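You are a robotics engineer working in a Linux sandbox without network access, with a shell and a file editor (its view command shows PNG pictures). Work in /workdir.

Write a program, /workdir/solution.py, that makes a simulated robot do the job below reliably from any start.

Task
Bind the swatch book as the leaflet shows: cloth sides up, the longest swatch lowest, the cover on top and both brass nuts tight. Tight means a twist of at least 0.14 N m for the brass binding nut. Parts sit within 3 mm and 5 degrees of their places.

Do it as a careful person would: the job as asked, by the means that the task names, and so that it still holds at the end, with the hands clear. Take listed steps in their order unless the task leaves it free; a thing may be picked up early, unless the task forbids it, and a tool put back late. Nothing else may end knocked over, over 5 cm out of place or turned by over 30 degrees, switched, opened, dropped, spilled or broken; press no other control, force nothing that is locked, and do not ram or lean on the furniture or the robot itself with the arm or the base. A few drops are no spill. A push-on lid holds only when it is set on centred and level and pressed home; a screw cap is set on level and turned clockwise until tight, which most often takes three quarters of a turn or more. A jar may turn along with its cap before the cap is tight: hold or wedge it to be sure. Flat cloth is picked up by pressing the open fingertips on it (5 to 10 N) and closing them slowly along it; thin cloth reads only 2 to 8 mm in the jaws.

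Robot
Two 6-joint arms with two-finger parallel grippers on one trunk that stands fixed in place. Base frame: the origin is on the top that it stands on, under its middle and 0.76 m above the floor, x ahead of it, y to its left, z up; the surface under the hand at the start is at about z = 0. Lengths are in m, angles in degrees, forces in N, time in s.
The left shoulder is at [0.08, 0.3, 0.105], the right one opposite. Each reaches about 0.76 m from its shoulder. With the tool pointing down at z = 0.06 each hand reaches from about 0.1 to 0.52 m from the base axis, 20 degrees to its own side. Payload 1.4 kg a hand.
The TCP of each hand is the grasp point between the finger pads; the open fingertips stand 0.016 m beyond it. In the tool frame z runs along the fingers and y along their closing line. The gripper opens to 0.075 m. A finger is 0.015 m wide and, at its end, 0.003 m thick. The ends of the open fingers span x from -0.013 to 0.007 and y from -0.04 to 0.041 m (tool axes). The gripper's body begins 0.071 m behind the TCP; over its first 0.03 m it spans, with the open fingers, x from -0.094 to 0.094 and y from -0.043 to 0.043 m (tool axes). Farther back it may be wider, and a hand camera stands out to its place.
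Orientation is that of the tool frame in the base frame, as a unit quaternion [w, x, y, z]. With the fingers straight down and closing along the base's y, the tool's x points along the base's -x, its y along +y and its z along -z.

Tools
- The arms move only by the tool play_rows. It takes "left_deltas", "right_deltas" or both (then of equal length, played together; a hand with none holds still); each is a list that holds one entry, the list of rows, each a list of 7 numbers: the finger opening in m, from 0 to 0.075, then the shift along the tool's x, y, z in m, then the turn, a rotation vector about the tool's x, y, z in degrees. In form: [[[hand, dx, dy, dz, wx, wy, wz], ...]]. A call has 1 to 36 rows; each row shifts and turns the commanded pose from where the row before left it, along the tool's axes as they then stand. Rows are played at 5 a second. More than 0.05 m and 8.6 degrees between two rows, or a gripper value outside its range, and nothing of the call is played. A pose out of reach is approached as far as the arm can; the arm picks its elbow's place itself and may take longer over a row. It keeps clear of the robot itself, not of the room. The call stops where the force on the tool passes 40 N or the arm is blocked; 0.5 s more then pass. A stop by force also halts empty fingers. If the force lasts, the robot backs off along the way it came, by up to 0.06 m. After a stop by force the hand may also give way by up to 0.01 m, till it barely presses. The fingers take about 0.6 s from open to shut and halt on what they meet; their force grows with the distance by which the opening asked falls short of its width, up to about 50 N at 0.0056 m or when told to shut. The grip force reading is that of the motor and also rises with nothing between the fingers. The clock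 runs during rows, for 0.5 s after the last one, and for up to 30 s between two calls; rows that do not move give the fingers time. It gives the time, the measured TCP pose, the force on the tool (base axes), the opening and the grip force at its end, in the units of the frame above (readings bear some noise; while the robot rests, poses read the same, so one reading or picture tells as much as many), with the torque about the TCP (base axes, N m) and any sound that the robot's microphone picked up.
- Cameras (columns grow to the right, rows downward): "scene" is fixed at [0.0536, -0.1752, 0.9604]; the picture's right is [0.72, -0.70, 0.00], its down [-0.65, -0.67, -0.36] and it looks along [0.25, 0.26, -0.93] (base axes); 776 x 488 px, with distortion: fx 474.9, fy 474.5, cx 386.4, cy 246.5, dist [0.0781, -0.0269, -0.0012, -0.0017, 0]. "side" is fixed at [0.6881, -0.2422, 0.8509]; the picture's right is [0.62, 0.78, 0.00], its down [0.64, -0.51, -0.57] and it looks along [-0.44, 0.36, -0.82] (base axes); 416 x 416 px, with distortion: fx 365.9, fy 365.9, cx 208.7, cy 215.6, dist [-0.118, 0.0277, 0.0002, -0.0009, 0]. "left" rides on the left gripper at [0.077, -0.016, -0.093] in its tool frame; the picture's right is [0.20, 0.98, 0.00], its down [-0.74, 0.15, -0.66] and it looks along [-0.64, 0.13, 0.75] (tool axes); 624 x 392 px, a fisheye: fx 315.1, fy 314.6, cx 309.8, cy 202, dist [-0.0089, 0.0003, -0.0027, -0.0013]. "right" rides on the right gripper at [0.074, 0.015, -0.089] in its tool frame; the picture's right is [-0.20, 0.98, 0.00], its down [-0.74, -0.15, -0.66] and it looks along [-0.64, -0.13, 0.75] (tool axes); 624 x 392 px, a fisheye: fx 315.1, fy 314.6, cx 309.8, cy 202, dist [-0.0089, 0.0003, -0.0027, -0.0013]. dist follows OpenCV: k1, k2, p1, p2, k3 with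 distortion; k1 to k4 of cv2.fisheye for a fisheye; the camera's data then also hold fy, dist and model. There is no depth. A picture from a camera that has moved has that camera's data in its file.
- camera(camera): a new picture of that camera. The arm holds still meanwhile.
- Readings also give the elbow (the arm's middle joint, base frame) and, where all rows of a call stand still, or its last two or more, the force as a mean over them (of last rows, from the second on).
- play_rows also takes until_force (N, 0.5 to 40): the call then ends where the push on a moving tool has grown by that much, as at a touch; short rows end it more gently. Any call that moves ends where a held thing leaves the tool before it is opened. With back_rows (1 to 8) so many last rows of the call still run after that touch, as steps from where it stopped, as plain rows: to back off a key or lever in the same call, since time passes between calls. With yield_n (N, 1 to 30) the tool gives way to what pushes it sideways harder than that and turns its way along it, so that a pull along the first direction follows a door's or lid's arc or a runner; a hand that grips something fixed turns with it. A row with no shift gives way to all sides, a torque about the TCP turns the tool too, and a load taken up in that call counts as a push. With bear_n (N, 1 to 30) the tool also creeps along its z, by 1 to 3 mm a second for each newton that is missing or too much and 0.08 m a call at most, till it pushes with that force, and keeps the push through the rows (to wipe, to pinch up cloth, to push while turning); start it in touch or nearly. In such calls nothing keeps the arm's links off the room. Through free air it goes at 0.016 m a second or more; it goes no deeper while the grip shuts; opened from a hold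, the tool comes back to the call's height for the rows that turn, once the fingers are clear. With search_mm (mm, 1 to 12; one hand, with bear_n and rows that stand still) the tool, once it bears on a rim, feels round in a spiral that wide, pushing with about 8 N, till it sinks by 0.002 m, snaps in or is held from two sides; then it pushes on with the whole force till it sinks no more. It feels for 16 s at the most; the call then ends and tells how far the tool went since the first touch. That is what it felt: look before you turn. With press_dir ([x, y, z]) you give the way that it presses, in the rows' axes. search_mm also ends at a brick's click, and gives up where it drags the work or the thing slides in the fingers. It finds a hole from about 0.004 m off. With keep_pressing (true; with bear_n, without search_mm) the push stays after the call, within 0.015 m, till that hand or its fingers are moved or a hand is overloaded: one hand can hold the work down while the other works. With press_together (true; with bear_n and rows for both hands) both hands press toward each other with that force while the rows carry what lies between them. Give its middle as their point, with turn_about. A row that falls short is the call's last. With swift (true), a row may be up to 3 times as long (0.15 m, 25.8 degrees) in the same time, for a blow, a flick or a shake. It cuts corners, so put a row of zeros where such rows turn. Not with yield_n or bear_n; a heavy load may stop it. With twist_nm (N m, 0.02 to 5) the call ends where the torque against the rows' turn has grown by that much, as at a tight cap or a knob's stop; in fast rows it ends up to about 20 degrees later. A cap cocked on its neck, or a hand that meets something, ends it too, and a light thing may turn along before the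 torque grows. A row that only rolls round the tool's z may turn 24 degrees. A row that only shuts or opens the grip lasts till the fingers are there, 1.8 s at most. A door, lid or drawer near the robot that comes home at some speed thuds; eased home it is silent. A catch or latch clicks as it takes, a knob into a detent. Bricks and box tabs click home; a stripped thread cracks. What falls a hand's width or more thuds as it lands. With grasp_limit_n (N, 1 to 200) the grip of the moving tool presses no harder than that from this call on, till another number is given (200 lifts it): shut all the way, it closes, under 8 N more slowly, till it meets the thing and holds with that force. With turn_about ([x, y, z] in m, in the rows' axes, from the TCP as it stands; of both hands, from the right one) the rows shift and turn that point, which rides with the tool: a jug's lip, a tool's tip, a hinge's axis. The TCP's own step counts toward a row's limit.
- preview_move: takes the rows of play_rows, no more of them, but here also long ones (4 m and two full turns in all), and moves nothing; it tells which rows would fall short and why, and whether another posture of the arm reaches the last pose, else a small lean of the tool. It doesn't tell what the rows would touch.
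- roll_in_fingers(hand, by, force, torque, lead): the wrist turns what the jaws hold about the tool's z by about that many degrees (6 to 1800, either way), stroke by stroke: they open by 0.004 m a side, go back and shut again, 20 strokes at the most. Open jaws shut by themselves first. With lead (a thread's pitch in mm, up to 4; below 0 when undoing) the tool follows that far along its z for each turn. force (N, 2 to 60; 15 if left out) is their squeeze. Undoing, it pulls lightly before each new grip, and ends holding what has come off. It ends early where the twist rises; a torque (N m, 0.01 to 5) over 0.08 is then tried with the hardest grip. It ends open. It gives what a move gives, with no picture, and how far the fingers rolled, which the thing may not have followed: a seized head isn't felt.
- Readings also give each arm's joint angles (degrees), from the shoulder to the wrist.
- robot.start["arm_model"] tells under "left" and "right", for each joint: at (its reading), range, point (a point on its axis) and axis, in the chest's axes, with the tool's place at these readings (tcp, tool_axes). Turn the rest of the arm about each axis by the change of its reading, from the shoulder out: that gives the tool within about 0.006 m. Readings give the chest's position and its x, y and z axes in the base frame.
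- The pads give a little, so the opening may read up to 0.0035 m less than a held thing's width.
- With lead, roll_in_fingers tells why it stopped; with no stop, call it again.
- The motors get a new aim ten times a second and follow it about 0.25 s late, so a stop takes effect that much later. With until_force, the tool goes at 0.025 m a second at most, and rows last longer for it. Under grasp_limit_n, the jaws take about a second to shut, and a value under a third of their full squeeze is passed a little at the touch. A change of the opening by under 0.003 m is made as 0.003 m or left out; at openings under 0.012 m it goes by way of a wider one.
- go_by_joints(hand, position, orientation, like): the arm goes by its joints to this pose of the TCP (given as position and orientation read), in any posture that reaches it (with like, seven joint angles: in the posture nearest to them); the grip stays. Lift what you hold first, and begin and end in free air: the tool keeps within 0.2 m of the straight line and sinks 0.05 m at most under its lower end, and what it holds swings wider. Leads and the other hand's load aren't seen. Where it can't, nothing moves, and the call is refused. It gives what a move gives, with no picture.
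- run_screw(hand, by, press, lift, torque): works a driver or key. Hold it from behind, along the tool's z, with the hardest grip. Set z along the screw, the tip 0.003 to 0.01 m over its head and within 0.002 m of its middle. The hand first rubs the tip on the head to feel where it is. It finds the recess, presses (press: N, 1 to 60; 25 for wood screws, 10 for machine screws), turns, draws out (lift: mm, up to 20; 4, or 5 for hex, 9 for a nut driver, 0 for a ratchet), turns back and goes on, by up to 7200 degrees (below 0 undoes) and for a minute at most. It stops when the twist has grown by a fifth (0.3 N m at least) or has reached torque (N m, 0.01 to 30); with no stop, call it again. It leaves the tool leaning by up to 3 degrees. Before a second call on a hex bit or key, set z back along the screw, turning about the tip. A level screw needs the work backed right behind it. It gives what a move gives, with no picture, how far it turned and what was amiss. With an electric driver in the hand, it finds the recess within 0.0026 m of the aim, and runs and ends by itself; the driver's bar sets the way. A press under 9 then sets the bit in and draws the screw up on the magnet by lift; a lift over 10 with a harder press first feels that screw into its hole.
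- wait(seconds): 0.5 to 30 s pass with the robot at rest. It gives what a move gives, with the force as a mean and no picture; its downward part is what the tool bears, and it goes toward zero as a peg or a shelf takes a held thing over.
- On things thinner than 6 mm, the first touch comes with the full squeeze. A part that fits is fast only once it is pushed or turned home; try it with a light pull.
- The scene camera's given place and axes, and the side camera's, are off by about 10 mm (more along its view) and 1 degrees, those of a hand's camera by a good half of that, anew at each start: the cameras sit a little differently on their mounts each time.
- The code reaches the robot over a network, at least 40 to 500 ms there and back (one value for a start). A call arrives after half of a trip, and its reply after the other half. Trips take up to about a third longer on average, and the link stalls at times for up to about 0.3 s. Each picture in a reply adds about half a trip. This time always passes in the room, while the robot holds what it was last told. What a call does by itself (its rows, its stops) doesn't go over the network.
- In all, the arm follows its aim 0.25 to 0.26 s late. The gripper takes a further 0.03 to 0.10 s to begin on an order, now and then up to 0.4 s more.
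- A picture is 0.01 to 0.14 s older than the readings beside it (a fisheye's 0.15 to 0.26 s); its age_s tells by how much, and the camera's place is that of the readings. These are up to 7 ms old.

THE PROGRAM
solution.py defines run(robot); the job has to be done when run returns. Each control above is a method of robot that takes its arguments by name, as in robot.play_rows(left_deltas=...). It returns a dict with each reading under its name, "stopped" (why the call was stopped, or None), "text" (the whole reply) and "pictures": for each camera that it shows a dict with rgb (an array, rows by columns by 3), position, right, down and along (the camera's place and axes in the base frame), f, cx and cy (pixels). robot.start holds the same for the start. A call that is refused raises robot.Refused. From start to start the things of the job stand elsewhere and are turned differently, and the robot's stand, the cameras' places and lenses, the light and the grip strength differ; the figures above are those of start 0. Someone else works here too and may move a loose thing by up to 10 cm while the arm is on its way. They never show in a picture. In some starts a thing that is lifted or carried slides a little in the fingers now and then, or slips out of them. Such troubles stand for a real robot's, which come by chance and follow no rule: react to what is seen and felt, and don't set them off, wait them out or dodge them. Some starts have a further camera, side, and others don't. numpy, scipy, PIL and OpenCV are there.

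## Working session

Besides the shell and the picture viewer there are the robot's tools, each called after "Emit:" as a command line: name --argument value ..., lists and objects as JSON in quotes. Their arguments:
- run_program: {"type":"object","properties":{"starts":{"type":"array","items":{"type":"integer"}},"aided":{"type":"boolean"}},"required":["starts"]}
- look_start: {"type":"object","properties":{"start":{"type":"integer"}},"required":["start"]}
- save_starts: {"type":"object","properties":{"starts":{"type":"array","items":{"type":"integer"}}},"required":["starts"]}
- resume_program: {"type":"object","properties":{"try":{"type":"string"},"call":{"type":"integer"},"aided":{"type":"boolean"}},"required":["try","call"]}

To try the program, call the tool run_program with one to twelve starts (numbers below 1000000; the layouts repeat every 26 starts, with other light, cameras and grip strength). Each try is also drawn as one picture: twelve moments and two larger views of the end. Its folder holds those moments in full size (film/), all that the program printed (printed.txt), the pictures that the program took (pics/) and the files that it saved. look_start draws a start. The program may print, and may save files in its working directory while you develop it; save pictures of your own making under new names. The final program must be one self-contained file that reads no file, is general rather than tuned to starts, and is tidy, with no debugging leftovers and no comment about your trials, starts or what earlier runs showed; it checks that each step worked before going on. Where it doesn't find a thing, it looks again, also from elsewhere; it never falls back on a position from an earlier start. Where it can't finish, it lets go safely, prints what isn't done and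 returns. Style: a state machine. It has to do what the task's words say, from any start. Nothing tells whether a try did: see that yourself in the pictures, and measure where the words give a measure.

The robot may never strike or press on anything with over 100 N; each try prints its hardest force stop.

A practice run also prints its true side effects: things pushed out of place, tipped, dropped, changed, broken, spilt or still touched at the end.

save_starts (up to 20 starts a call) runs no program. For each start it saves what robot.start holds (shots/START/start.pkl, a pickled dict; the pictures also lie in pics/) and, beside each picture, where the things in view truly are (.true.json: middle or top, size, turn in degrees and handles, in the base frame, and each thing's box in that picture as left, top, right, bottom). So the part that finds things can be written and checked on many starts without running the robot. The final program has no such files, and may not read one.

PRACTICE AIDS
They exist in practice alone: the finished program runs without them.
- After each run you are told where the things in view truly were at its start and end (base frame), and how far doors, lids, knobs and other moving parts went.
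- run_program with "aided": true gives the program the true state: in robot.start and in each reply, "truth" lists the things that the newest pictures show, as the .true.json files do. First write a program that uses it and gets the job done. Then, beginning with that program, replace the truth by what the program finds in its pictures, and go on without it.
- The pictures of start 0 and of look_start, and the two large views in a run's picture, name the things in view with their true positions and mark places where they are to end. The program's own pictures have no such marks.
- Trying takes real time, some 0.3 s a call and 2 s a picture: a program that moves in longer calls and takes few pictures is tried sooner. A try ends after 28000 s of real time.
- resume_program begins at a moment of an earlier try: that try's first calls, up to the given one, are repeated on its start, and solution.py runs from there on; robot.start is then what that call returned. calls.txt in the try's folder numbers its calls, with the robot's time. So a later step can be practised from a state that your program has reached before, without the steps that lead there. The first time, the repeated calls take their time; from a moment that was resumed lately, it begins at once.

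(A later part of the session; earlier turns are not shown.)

```bash
cd /workdir && wc -l src/*.py && cat build.sh && cat src/a_head.py src/b_picture.py
```

```text
  228 src/a_head.py
  159 src/b_picture.py
  164 src/c_find.py
  341 src/d_arm.py
  148 src/e_parts.py
  614 src/f_binder.py
 1654 total
#!/bin/bash
cd /workdir; cat src/*.py > dev/lib.py; cat dev/lib.py "$@" > solution.py; python3 -m py_compile solution.py && wc -l solution.py
"""Bind the canvas swatch book: swatches, longest first, then the cover and the two nuts."""
from dataclasses import dataclass, replace
from functools import partial
from itertools import chain, product
from operator import attrgetter, itemgetter

import cv2
import numpy as np
from scipy.spatial.transform import Rotation

MM = 0.001
DEG = np.pi / 180


# --------------------------------------------------------------------------------------------
# Poses are 4 x 4 matrices. A twist is a rotation vector followed by a shift.
# --------------------------------------------------------------------------------------------

def pose(axes=None, origin=(0, 0, 0)):
    result = np.eye(4)
    if axes is not None:
        result[:3, :3] = axes
    result[:3, 3] = origin
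    return result


def twist(vector):
    return pose(cv2.Rodrigues(np.array(vector[:3], float))[0], vector[3:])


def untwist(frame):
    return np.r_[Rotation.from_matrix(frame[:3, :3]).as_rotvec(), frame[:3, 3]]


def shift(x=0.0, y=0.0, z=0.0):
    return pose(None, (x, y, z))


def turn(x=0.0, y=0.0, z=0.0):
    return twist((x, y, z, 0, 0, 0))


def inverse(frame):
    return pose(frame[:3, :3].T, -frame[:3, :3].T @ frame[:3, 3])


def carry(frame, points):
    return np.asarray(points, float) @ frame[:3, :3].T + frame[:3, 3]


def flat(x, y, z, yaw):
    return shift(x, y, z) @ turn(z=yaw)


def yaw_of(frame):
    return np.arctan2(frame[1, 0], frame[0, 0])


def tilt_of(frame):
    return np.arccos(np.clip(frame[2, 2], -1, 1))


def levelled(frame, z):
    return flat(frame[0, 3], frame[1, 3], z, yaw_of(frame))


def apart(one, other):
    return np.linalg.norm((one - other)[:2, 3])


def angle_between(one, other):
    return np.arccos(np.clip((np.sum(one[:3, :3] * other[:3, :3]) - 1) / 2, -1, 1))


def unit(vector):
    return vector / np.linalg.norm(vector)


def wrapped(angle):
    return (angle + np.pi) % (2 * np.pi) - np.pi


def adjoint(frame):
    """The matrix that takes a twist from the frame's own axes to its parent's."""
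    axes, origin = frame[:3, :3], frame[:3, 3]
    return np.block([[axes, np.zeros((3, 3))], [np.cross(origin, axes.T).T, axes]])


def spread(tilt, yaw, across, height):
    """The covariance of a twist with these standard deviations."""
    return np.diag(np.square([tilt, tilt, yaw, across, across, height]))


def blend(start, end, share):
    step = untwist(inverse(start) @ end)
    return start @ twist(step * share)


# --------------------------------------------------------------------------------------------
# The kit. A plate's frame lies in its top face, midway between its holes, with x to its free
# end. The jig's frame lies on the table, midway between its posts, with x along the book.
# --------------------------------------------------------------------------------------------

LENGTHS = [length * MM for length in (175, 164, 153, 142, 131, 120, 109, 98, 87)]
WIDTH, THICKNESS, LABEL = 55 * MM, 4 * MM, 9.5 * MM
HOLES, HOLE_RADIUS, SPINE = (-24 * MM, 24 * MM), 3.5 * MM, -37 * MM
EDGES = "near", "far", "spine", "end"
POST_TOP, POST_RADIUS, BACK_TOP, REST_TOP = 57 * MM, 2.8 * MM, 11 * MM, 13 * MM
NUT_RADIUS, NUT_HEIGHT, NUT_HEAD, NUT_BORE = 10.4 * MM, 14 * MM, 9 * MM, 2.9 * MM
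THREAD_PITCH, THREAD_TURNS = 1 * MM, 5.6
JIG_MIDDLE = 53.25 * MM
BENCH = (0.0, 0.62), (-0.38, 0.64)
LEAFLET_FOOT, LEAFLET_LEAN, LEAFLET_END = 0.53, 0.5, (0.235, 0.27)

FINGER_EDGES = np.array([[4.23, 0.25, 17.18], [-7.57, -0.34, 14.56], [-55.45, 2.44, -39.83],
                         [5.78, 2.55, 16.25], [5.87, 7.42, -11.16], [6.0, 21.48, -45.13]]) * MM
FINGERTIP, WIDE_OPEN, TRAVEL = 16 * MM, 75 * MM, 100 * MM
HAND = np.array(list(product((-0.094, 0.094), (-0.043, 0.043), (-0.071, -0.12))))
WRIST, WRIST_BULGE = np.array([(0, 0, -0.165), (0, 0, -0.24)]), np.array([[0.125], [0.09]])
DOWNWARD, PADS = pose(np.diag([-1.0, 1.0, -1.0])), shift(z=10 * MM)
ROUGHLY = spread(3 * DEG, 3 * DEG, 0.02, 0.015)
NEAR, FAR = 0.28, 0.6


# --------------------------------------------------------------------------------------------
# Outlines: what a camera at `eye` sees of a thing, as named runs of points with tangents.
# --------------------------------------------------------------------------------------------

def stack_top(layers):
    return BACK_TOP + layers * THICKNESS


def line(start, end, count, margin=2 * MM):
    start, end = np.array(start, float), np.array(end, float)
    length = np.linalg.norm(end - start)
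    along = (end - start) / length
    steps = np.linspace(margin, length - margin, count)[:, None]
    return np.hstack([start + steps * along, np.tile(along, (count, 1))])


def arc(centre, radius, count, middle=0.0, span=2 * np.pi):
    angle = middle + ((np.arange(count) + 0.5) / count - 0.5) * span
    cos, sin, zero = np.cos(angle), np.sin(angle), np.zeros(count)
    return np.c_[np.array(centre) + radius * np.c_[cos, sin, zero], -sin, cos, zero]


def cylinder_sides(x, radius, low, high, eye, count):
    away = np.arctan2(-eye[1], x - eye[0])
    touch = np.pi / 2 + np.arcsin(min(1.0, radius / max(np.hypot(eye[1], x - eye[0]), MM)))
    feet = [(x + radius * np.cos(angle), radius * np.sin(angle)) for angle in (away - touch, away + touch)]
    return np.vstack([line((*foot, low), (*foot, high), count, MM) for foot in feet]), away


def plate_outline(length, eye, with_end=True):
    end, half = SPINE + length, WIDTH / 2
    count = round(length / (3.5 * MM))
    runs = {"spine": line((SPINE, half, 0), (SPINE, -half, 0), 18),
            "near": line((SPINE, -half, 0), (end, -half, 0), count),
            "far": line((end, half, 0), (SPINE, half, 0), count),
            "hole 0": arc((HOLES[0], 0, 0), HOLE_RADIUS, 20),
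            "hole 1": arc((HOLES[1], 0, 0), HOLE_RADIUS, 20)}
    if with_end:
        runs["end"] = line((end, -half, 0), (end, half, 0), 14)
    return runs


def cover_outline(eye):
    """The cover's sides are as dark as its top, so of those that face the eye the lower edge shows."""
    runs = plate_outline(LENGTHS[-1], eye)
    for run in (runs[name] for name in EDGES):
        run[:, 2] -= THICKNESS * (np.cross(eye - run[0, :3], run[0, 3:])[2] > 0)
    return runs


def jig_outline(eye):
    inner, rails, board = np.array([[91.15, 29.6, 10.1], [103.2, 39.95, 10.1], [104.9, 43.0, 5.5]]) * MM
    middle = np.array([JIG_MIDDLE, 0, 0])
    runs = {"inner": [], "outer": []}
    for axis, count in ((0, 16), (1, 40)):
        for sign in (1, -1):
            out = sign * (eye - middle)[axis]
            outermost = max((rails, board, board * (1, 1, 0)),
                            key=lambda edge: (edge[axis] - out) / (eye[2] - edge[2]))
            for name, edge in (("inner", inner), ("outer", outermost)):
                ends = np.tile(edge, (2, 1))
                ends[:, axis] *= sign
                ends[0, 1 - axis] *= -1
                runs[name].append(line(*(ends + middle), count, 4 * MM))
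    return {name: np.vstack(parts) for name, parts in runs.items()}


def posts_outline(layers, indices, eye):
    """Against the dark cover the bright posts look thicker."""
    runs, glare = {}, 0.3 * MM * (layers == len(LENGTHS))
    for index in indices:
        sides, away = cylinder_sides(HOLES[index], POST_RADIUS + glare, stack_top(layers), POST_TOP - 3 * MM, eye, 12)
        tip = arc((HOLES[index], 0, POST_TOP), 2.05 * MM + glare, 8, away, 2.4)
        runs[f"post {index}"] = np.vstack([sides, tip])
    return runs


def nut_outline(eye):
    """The nut's frame lies in its top face."""
    sides, away = cylinder_sides(0, NUT_RADIUS, -NUT_HEAD, 0, eye, 4)
    return {"rim": arc((0, 0, 0), NUT_RADIUS, 48), "bore": arc((0, 0, 0), NUT_BORE, 20),
            "wall": np.vstack([sides, arc((0, 0, -NUT_HEAD), NUT_RADIUS, 14, away + np.pi, 110 * DEG)])}


def finger_outline(opening, eye):
    corner = FINGER_EDGES + (0, opening / 2, 0)
    run = np.vstack([line(corner[0], corner[1], 6, 1.5 * MM), line(corner[1], corner[2], 20, 3 * MM),
                     line(corner[3], corner[4], 12, 1.5 * MM), line(corner[4], corner[5], 20, 3 * MM),
                     line(corner[0], corner[3], 2, 0.5 * MM)])
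    return {"one": run, "other": run * (1, -1, 1, 1, -1, 1)}


def box_edges(x_range, y_range, z_range):
    """Points along the top and bottom rims of a box."""
    corners = [(x_range[0], y_range[0]), (x_range[1], y_range[0]), (x_range[1], y_range[1]), (x_range[0], y_range[1])]
    return np.vstack([line((*corners[i - 1], z), (*corners[i], z), 12, 0)[:, :3] for i in range(4) for z in z_range])


def patch(x_range, half_width):
    """Points that cover a level rectangle."""
    xs, ys = (np.linspace(low, high, int((high - low) / (8 * MM)) + 2) for low, high in (x_range, (-half_width, half_width)))
    return np.array([(x, y, 0) for x in xs for y in ys])


# --------------------------------------------------------------------------------------------
# Pictures, and fitting outlines to their edges
# --------------------------------------------------------------------------------------------

def camera_pose(data):
    axes = np.array([data["right"], data["down"], data["along"]]).T
    return pose(Rotation.from_matrix(axes).as_matrix(), data["position"])


@dataclass
class Fit:
    """An outline laid on a picture."""
    in_camera: np.ndarray
    information: np.ndarray
    matched: dict
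    visible: dict
    score: float

    def share(self, *names):
        names = names or self.matched
        return sum(self.matched[name] for name in names) / max(1, sum(self.visible[name] for name in names))

    def count(self, *names):
        return sum(self.matched[name] for name in names or self.matched)

    def drawn_to(self, expected, doubt, size_doubt):
        """The pose, moved along the line of sight toward an expected one: size tells distance only roughly."""
        sight = np.r_[0, 0, 0, self.in_camera[:3, 3] @ self.in_camera[:3, :3]]
        pull = np.linalg.solve(doubt, sight)
        share = pull @ untwist(inverse(expected) @ self.in_camera) / (pull @ sight + size_doubt ** -2)
        return self.in_camera @ twist(-share * sight)


class Picture:
    def __init__(self, data, eye=None):
        self.data = data
        self.eye = camera_pose(data) if eye is None else eye
        colour = cv2.cvtColor(data["rgb"].astype(np.float32) / 255, cv2.COLOR_RGB2Lab)
        self.lab = cv2.GaussianBlur(colour, (0, 0), 0.6)
        self.lens = np.zeros(colour.shape[:2], np.uint8)
        self.lens[2:-2, 2:-2] = 1
        if data.get("model") == "fisheye":
            rows, columns = np.indices(self.lens.shape)
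            self.lens[np.hypot(columns - data["cx"], rows - data["cy"]) > 0.98 * data["f"]] = 0
        self.clear = self.lens.copy()

    def project(self, points):
        """Pixels of points that are given in the camera's frame."""
        x, y, z = np.moveaxis(points, -1, 0)
        k = np.r_[self.data.get("dist", ()), np.zeros(5)]
        if self.data.get("model") == "fisheye":
            radius = np.hypot(x, y) + 1e-12
            angle = np.minimum(np.arctan2(radius, z), 1.5)
            scale = angle * np.polyval([k[3], k[2], k[1], k[0], 1], angle ** 2) / radius
            u, v = x * scale, y * scale
        else:
            x, y = (np.clip(value / np.maximum(z, 1e-6), -1.2, 1.2) for value in (x, y))
            square = x * x + y * y
            scale = np.polyval([k[4], k[1], k[0], 1], square)
            u = x * scale + 2 * k[2] * x * y + k[3] * (square + 2 * x * x)
            v = y * scale + k[2] * (square + 2 * y * y) + 2 * k[3] * x * y
        return np.stack([self.data["f"] * u + self.data["cx"],
                         self.data.get("fy", self.data["f"]) * v + self.data["cy"]], -1)

    def reach(self, in_camera, length):
        """How many pixels this length spans at a thing's place."""
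        return max(3.0, self.data["f"] * length / np.linalg.norm(in_camera[:3, 3]))

    @staticmethod
    def sample(image, pixels, method=cv2.INTER_LINEAR):
        grid = np.asarray(pixels, np.float32)
        values = cv2.remap(image, grid.reshape(len(grid), -1, 2), None, method)
        return values.reshape(grid.shape[:-1] + image.shape[2:])

    def without(self, *bodies, mask=None):
        """The mask of usable pixels, less these convex bodies (points in the camera's frame)."""
        mask = (self.clear if mask is None else mask).copy()
        for body in bodies:
            hull = cv2.convexHull(self.project(body).round().astype(np.int32))
            cv2.fillConvexPoly(mask, hull, 0)
            cv2.polylines(mask, [hull], True, 0, 5)
        return mask

    def directions(self, points, tangents):
        pixels = self.project(points)
        along = self.project(points + 1e-4 * tangents) - pixels
        along /= np.linalg.norm(along, axis=-1, keepdims=True) + 1e-12
        return pixels, along, np.stack([-along[..., 1], along[..., 0]], -1)

    def nearest_edges(self, points, tangents, reach, mask):
        """For each outline point, the best colour edge within `reach` pixels across the outline."""
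        pixels, along, across = self.directions(points, tangents)
        steps = np.arange(-reach - 1, reach + 1.01, 0.5)
        grid = pixels[:, None] + steps[None, :, None] * across[:, None]
        profile = sum(self.sample(self.lab, grid + side * along[:, None], cv2.INTER_CUBIC) for side in (-1, 0, 1)) / 3
        slope = np.linalg.norm(profile[:, 2:] - profile[:, :-2], axis=2)
        steps, before, here, after = steps[2:-2], slope[:, :-2], slope[:, 1:-1], slope[:, 2:]
        usable = self.sample(mask, grid[:, 2:-2], cv2.INTER_NEAREST) > 0
        peaks = usable & (here >= before) & (here >= after) & (here > 1.5)
        score = peaks * np.sqrt(here) * np.exp(-0.5 * (steps / (0.8 * reach)) ** 2)
        best = (np.arange(len(points)), score.argmax(1))
        bend = before[best] - 2 * here[best] + after[best] - 1e-6
        offset = steps[best[1]] + 0.25 * (before[best] - after[best]) / bend
        visible = usable[:, len(steps) // 2]
        return pixels + offset[:, None] * across, across, visible & (score[best] > 0), visible, here[best]

    def fit(self, outline, guess, doubt, reach=6, mask=None, start=None):
        """Refine a thing's pose in the camera's frame; `doubt` is the guess's covariance."""
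        mask = self.clear if mask is None else mask
        prior = np.linalg.inv(doubt)
        found = guess if start is None else start
        for width in [wide for wide in (14, 10, 8, 6, 5, 4, 3, 3) if wide <= reach] + [2, 2, 2]:
            runs = outline(inverse(found)[:3, 3])
            points, tangents = np.hsplit(np.vstack(list(runs.values())), 2)
            edges, across, met, visible, strength = self.nearest_edges(
                carry(found, points), tangents @ found[:3, :3].T, width, mask)
            trust = met * strength ** 2 / (strength ** 2 + 9) / (0.5 * width) ** 2
            for _ in range(3):
                seen = carry(found, points)
                pixels = self.project(seen)
                error = np.sum((pixels - edges) * across, 1)
                pull = np.stack([np.sum((self.project(seen + 1e-6 * axis) - pixels) * across, 1) / 1e-6
                                 for axis in found[:3, :3].T], 1)
                jacobian = np.hstack([np.cross(points, pull), pull])
                weight = trust / (1 + (error / (0.25 * width)) ** 2)
                information = jacobian.T @ (jacobian * weight[:, None])
                gradient = jacobian.T @ (weight * error) + prior @ untwist(inverse(guess) @ found)
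                found = found @ twist(-np.linalg.solve(information + prior, gradient))
        names = np.repeat(list(runs), [len(run) for run in runs.values()])
        close = met & (np.abs(error) < 0.8)
        return Fit(found, information, {name: int(close[names == name].sum()) for name in runs},
                   {name: int(visible[names == name].sum()) for name in runs},
                   np.sum(close * strength / (strength + 8)))

    def best_fit(self, outline, guess, doubt, reach, starts, mask=None):
        return max((self.fit(outline, guess, doubt, reach, mask, start) for start in starts), key=lambda fit: fit.score)

    def polished(self, fit, outline, jolts):
        """The fit, jolted out of each lock on neighbouring edges for as long as that improves it."""
        while True:
            reach = self.reach(fit.in_camera, 3 * MM)
            better = self.best_fit(outline, fit.in_camera, ROUGHLY, reach, [fit.in_camera @ jolt for jolt in jolts])
            if better.score < fit.score + 1:
                return fit
            fit = better

    def best_shift(self, outline, guess, axes, extent, step, mask=None):
        """The guess, moved over a grid along two of its axes to where edges support it best."""
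        mask = self.clear if mask is None else mask
        points, tangents = np.hsplit(np.vstack(list(outline(inverse(guess)[:3, 3]).values())), 2)
        steps = np.arange(-extent, extent + step / 2, step)
        offsets = np.stack(np.meshgrid(steps, steps), -1).reshape(-1, 2) @ np.asarray(axes)
        pixels, _, across = self.directions(carry(guess, points + offsets[:, None]), tangents @ guess[:3, :3].T)
        soft = cv2.GaussianBlur(self.lab, (0, 0), 1.0)
        contrast = np.linalg.norm(self.sample(soft, pixels + 1.5 * across) - self.sample(soft, pixels - 1.5 * across), axis=2)
        support = np.where(self.sample(mask, pixels, cv2.INTER_NEAREST) > 0, contrast / (contrast + 8), 0.2)
        return guess @ shift(*offsets[support.sum(1).argmax()])
```

```bash
cd /workdir && cat src/c_find.py
```

```text
# --------------------------------------------------------------------------------------------
# Finding things anywhere on the bench
# --------------------------------------------------------------------------------------------

class LevelView:
    """A picture spread out on a level plane, as maps of edge strength for twelve directions."""
    CELL, DIRECTIONS, MARGIN, UNSEEN = 2 * MM, 12, 90, 0.15

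    def __init__(self, picture, height):
        self.height = height
        xs, ys = (np.arange(low, high, self.CELL / 2) for low, high in BENCH)
        grid = np.stack(np.broadcast_arrays(xs[:, None], ys[None, :], height), -1)
        pixels = picture.project(carry(inverse(picture.eye), grid))
        lab = cv2.pyrDown(picture.sample(picture.lab, pixels))
        clear = picture.sample(picture.clear, pixels, cv2.INTER_NEAREST)[::2, ::2]
        clear = cv2.erode(np.ascontiguousarray(clear), np.ones((5, 5), np.uint8))
        left, top, self.columns, self.rows = cv2.boundingRect(clear)
        self.corner = np.array([xs[2 * top], ys[2 * left]])
        window = np.s_[top:top + self.rows, left:left + self.columns]
        by_x, by_y = (slope[window] for slope in np.gradient(lab, axis=(0, 1)))
        angles = np.arange(self.DIRECTIONS) * np.pi / self.DIRECTIONS
        slopes = [np.linalg.norm(by_y * np.cos(angle) - by_x * np.sin(angle), axis=2) for angle in angles]
        self.maps = []
        for index, across in enumerate(slopes):
            edge = np.maximum(across - slopes[index - self.DIRECTIONS // 2], 0)
            edge = np.where(clear[window] > 0, edge / (edge + 2.5), self.UNSEEN)
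            self.maps.append(np.pad(edge.astype(np.float32), self.MARGIN, constant_values=self.UNSEEN))

    def support(self, run, yaw):
        """For each cell, the mean edge strength along a run that is laid there with this yaw."""
        axes = turn(z=yaw)[:2, :2].T
        cells = (run[:, :2] @ axes / self.CELL).round().astype(int) + self.MARGIN
        directions = ((np.arctan2(run[:, 4], run[:, 3]) + yaw) * self.DIRECTIONS / np.pi).round().astype(int)
        total = np.zeros((self.rows, self.columns), np.float32)
        for (row, column), direction in zip(cells, directions % self.DIRECTIONS):
            total += self.maps[direction][row:row + self.rows, column:column + self.columns]
        return total / len(run)

    def search(self, runs, yaws, count):
        """The poses at which all runs of an outline are best supported, the best first."""
        if not self.rows:
            return []
        best, best_yaw = np.zeros((2, self.rows, self.columns), np.float32)
        for yaw in yaws:
            score = np.prod([self.support(run, yaw) for run in runs], axis=0)
            best_yaw[score > best] = yaw
            best = np.maximum(best, score)
        best **= 1 / len(runs)
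        peaks = np.argwhere((best >= cv2.dilate(best, np.ones((9, 9), np.uint8))) & (best > 1.8 * self.UNSEEN))
        peaks = sorted(map(tuple, peaks), key=lambda peak: -best[peak])[:count]
        return [flat(*(self.corner + self.CELL * np.array(peak)), self.height, float(best_yaw[peak])) for peak in peaks]


class Face:
    """The top face of a thing, straightened out of a picture. Its coordinates are millimetres."""

    def __init__(self, picture, in_camera, x_range, y_range):
        self.x, self.y = np.meshgrid(np.arange(*x_range), np.arange(*y_range))
        pixels = picture.project(carry(in_camera, np.stack([self.x, self.y, 0 * self.x], -1) * MM))
        self.lab = cv2.GaussianBlur(picture.sample(picture.lab, pixels), (0, 0), 0.8)
        self.usable = picture.sample(picture.clear, pixels, cv2.INTER_NEAREST) > 0

    def difference(self, region):
        """How far each sample's colour is from the colour of this region."""
        return np.linalg.norm(self.lab - np.median(self.lab[region], axis=0), axis=2)

    def unevenness(self, region):
        """How far this region's colours stray from one colour, or else from a smooth shading."""
        x, y, colours = self.x[region], self.y[region], self.lab[region]
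        terms = np.c_[np.ones(len(x)), x, y, x * x, x * y, y * y]
        shading = terms @ np.linalg.lstsq(terms, colours, rcond=None)[0]
        return min(np.percentile(np.linalg.norm(colours - smooth, axis=1), 80) for smooth in (np.median(colours, axis=0), shading))

    def has_hole(self, x):
        distance = np.hypot(self.x - x / MM, self.y) * MM
        ring = (distance > HOLE_RADIUS + 2.5 * MM) & (distance < HOLE_RADIUS + 5.5 * MM)
        difference = self.difference(ring)
        return difference[distance < 0.7 * HOLE_RADIUS].max() > 1.75 * np.percentile(difference[ring], 75) + 1

    def cloth_end(self, low, high):
        """Where the cloth's colour stops in two lanes beside the middle line; NaN if that is hidden."""
        lanes = (np.abs(self.y[:, 0]) >= low) & (np.abs(self.y[:, 0]) < high)
        usable = self.usable[lanes]
        colours = (self.lab[lanes] * usable[..., None]).sum(0) / (usable.sum(0)[:, None] + 1e-6)
        for index in np.flatnonzero(self.x[0, 4:-9] > 40):
            if usable[:, index + 8].mean() < 0.3:
                break
            change = colours[index + 8] - colours[index]
            shading = colours[index] - colours[index - 8]
            if min(np.linalg.norm(change), np.linalg.norm(change - shading)) > 9:
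                steps = np.linalg.norm(np.diff(colours[index + 3:index + 13], axis=0), axis=1)
                return (self.x[0, index + 3 + steps.argmax()] + 0.5) * MM
        return np.nan


@dataclass(eq=False)
class Spot:
    """A sight of a loose part. A nut's length is 0, that of a plate with a hidden end NaN."""
    length: float
    frame: np.ndarray
    distance: float

    def mismatch(self, part):
        if np.isnan(self.length):
            return 10 * MM if part.length else np.inf
        error = abs(self.length - part.length)
        return error if error < (5.5 * MM if self.distance < NEAR else 14 * MM) else np.inf

    def footprint(self):
        if self.length == 0:
            return carry(self.frame, Nut.footprint)
        return carry(self.frame, patch((SPINE, SPINE + np.fmin(self.length, LENGTHS[0])), WIDTH / 2))


def find_jig(picture):
    """The best fit of the jig, with the book's back in it, or None."""
    def outline(eye):
        return jig_outline(eye) | posts_outline(0, (0, 1), eye)

    from_above = jig_outline(np.array([JIG_MIDDLE, 0, 1]))
    runs = [run[::2] for name in ("inner", "outer") for run in np.split(from_above[name], (32, 72))]
    middle, fits = shift(JIG_MIDDLE, 0, BACK_TOP), []
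    for height in (-0.012, 0.009, 0.03):
        for frame, yaw in product(LevelView(picture, height).search(runs, np.arange(0, 180, 3) * DEG, 2), (0, np.pi)):
            guess = inverse(picture.eye) @ frame @ turn(z=yaw) @ inverse(middle)
            fits.append(picture.fit(outline, guess, ROUGHLY, picture.reach(guess, 3 * MM)))
    steps = np.diag([4 * DEG, 3 * DEG, 2 * DEG, 6 * MM, 3 * MM, 6 * MM])
    jolts = [middle @ twist(step) @ inverse(middle) for step in (*steps, *-steps)]
    fits = [picture.polished(fit, outline, jolts) for fit in sorted(fits, key=attrgetter("score"))[-3:]]
    fits = [fit for fit in fits if min(fit.share("inner"), fit.share("outer")) > 0.65 and fit.count() > 150
            and max(fit.count("post 0"), fit.count("post 1")) > 24]
    return max(fits, key=attrgetter("score"), default=None)


def find_plates(picture, height):
    hole_end = partial(plate_outline, LENGTHS[-1], with_end=False)
    runs = [run[::2] for run in hole_end(None).values()]
    for frame in LevelView(picture, height).search(runs, np.arange(0, 360, 3) * DEG, 14):
        guess = inverse(picture.eye) @ frame
        fit = picture.fit(hole_end, guess, ROUGHLY, picture.reach(guess, 3 * MM))
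        face = Face(picture, fit.in_camera, (-45, 165), (-26, 27))
        cloth = (np.abs(face.x) < 33) & (face.y > -12) & (face.y < 23)
        shares = fit.share("near"), fit.share("far"), fit.share("spine")
        if (min(shares) > 0.3 and np.mean(shares) > 0.62 and face.unevenness(cloth) < 14
                and all(face.has_hole(x) for x in HOLES)):
            end = np.fmin(face.cloth_end(19, 24), face.cloth_end(0, 13) + LABEL)
            yield Spot(end - SPINE, picture.eye @ fit.in_camera, np.linalg.norm(fit.in_camera[:3, 3]))


def find_nuts(picture, height):
    rim, bore = arc((0, 0, 0), NUT_RADIUS, 24), arc((0, 0, 0), NUT_BORE, 8)
    for frame in LevelView(picture, height).search([*np.split(rim, 3), bore], [0], 8):
        guess = inverse(picture.eye) @ frame
        fit = picture.fit(nut_outline, guess, ROUGHLY, picture.reach(guess, 2 * MM))
        face = Face(picture, fit.in_camera, (-17, 18), (-17, 18))
        radius = np.hypot(face.x, face.y)
        top, around = (radius > 4.5) & (radius < 9), (radius > 13) & (radius < 16)
        lightness = face.lab[..., 0]
        if (fit.share("rim") > 0.84 and fit.share("bore") > 0.45
                and lightness[radius < 2].min() < np.percentile(lightness[top], 25) - 4
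                and np.percentile(face.difference(top)[around], 30) > 22):
            yield Spot(0.0, picture.eye @ fit.in_camera, np.linalg.norm(fit.in_camera[:3, 3]))
```

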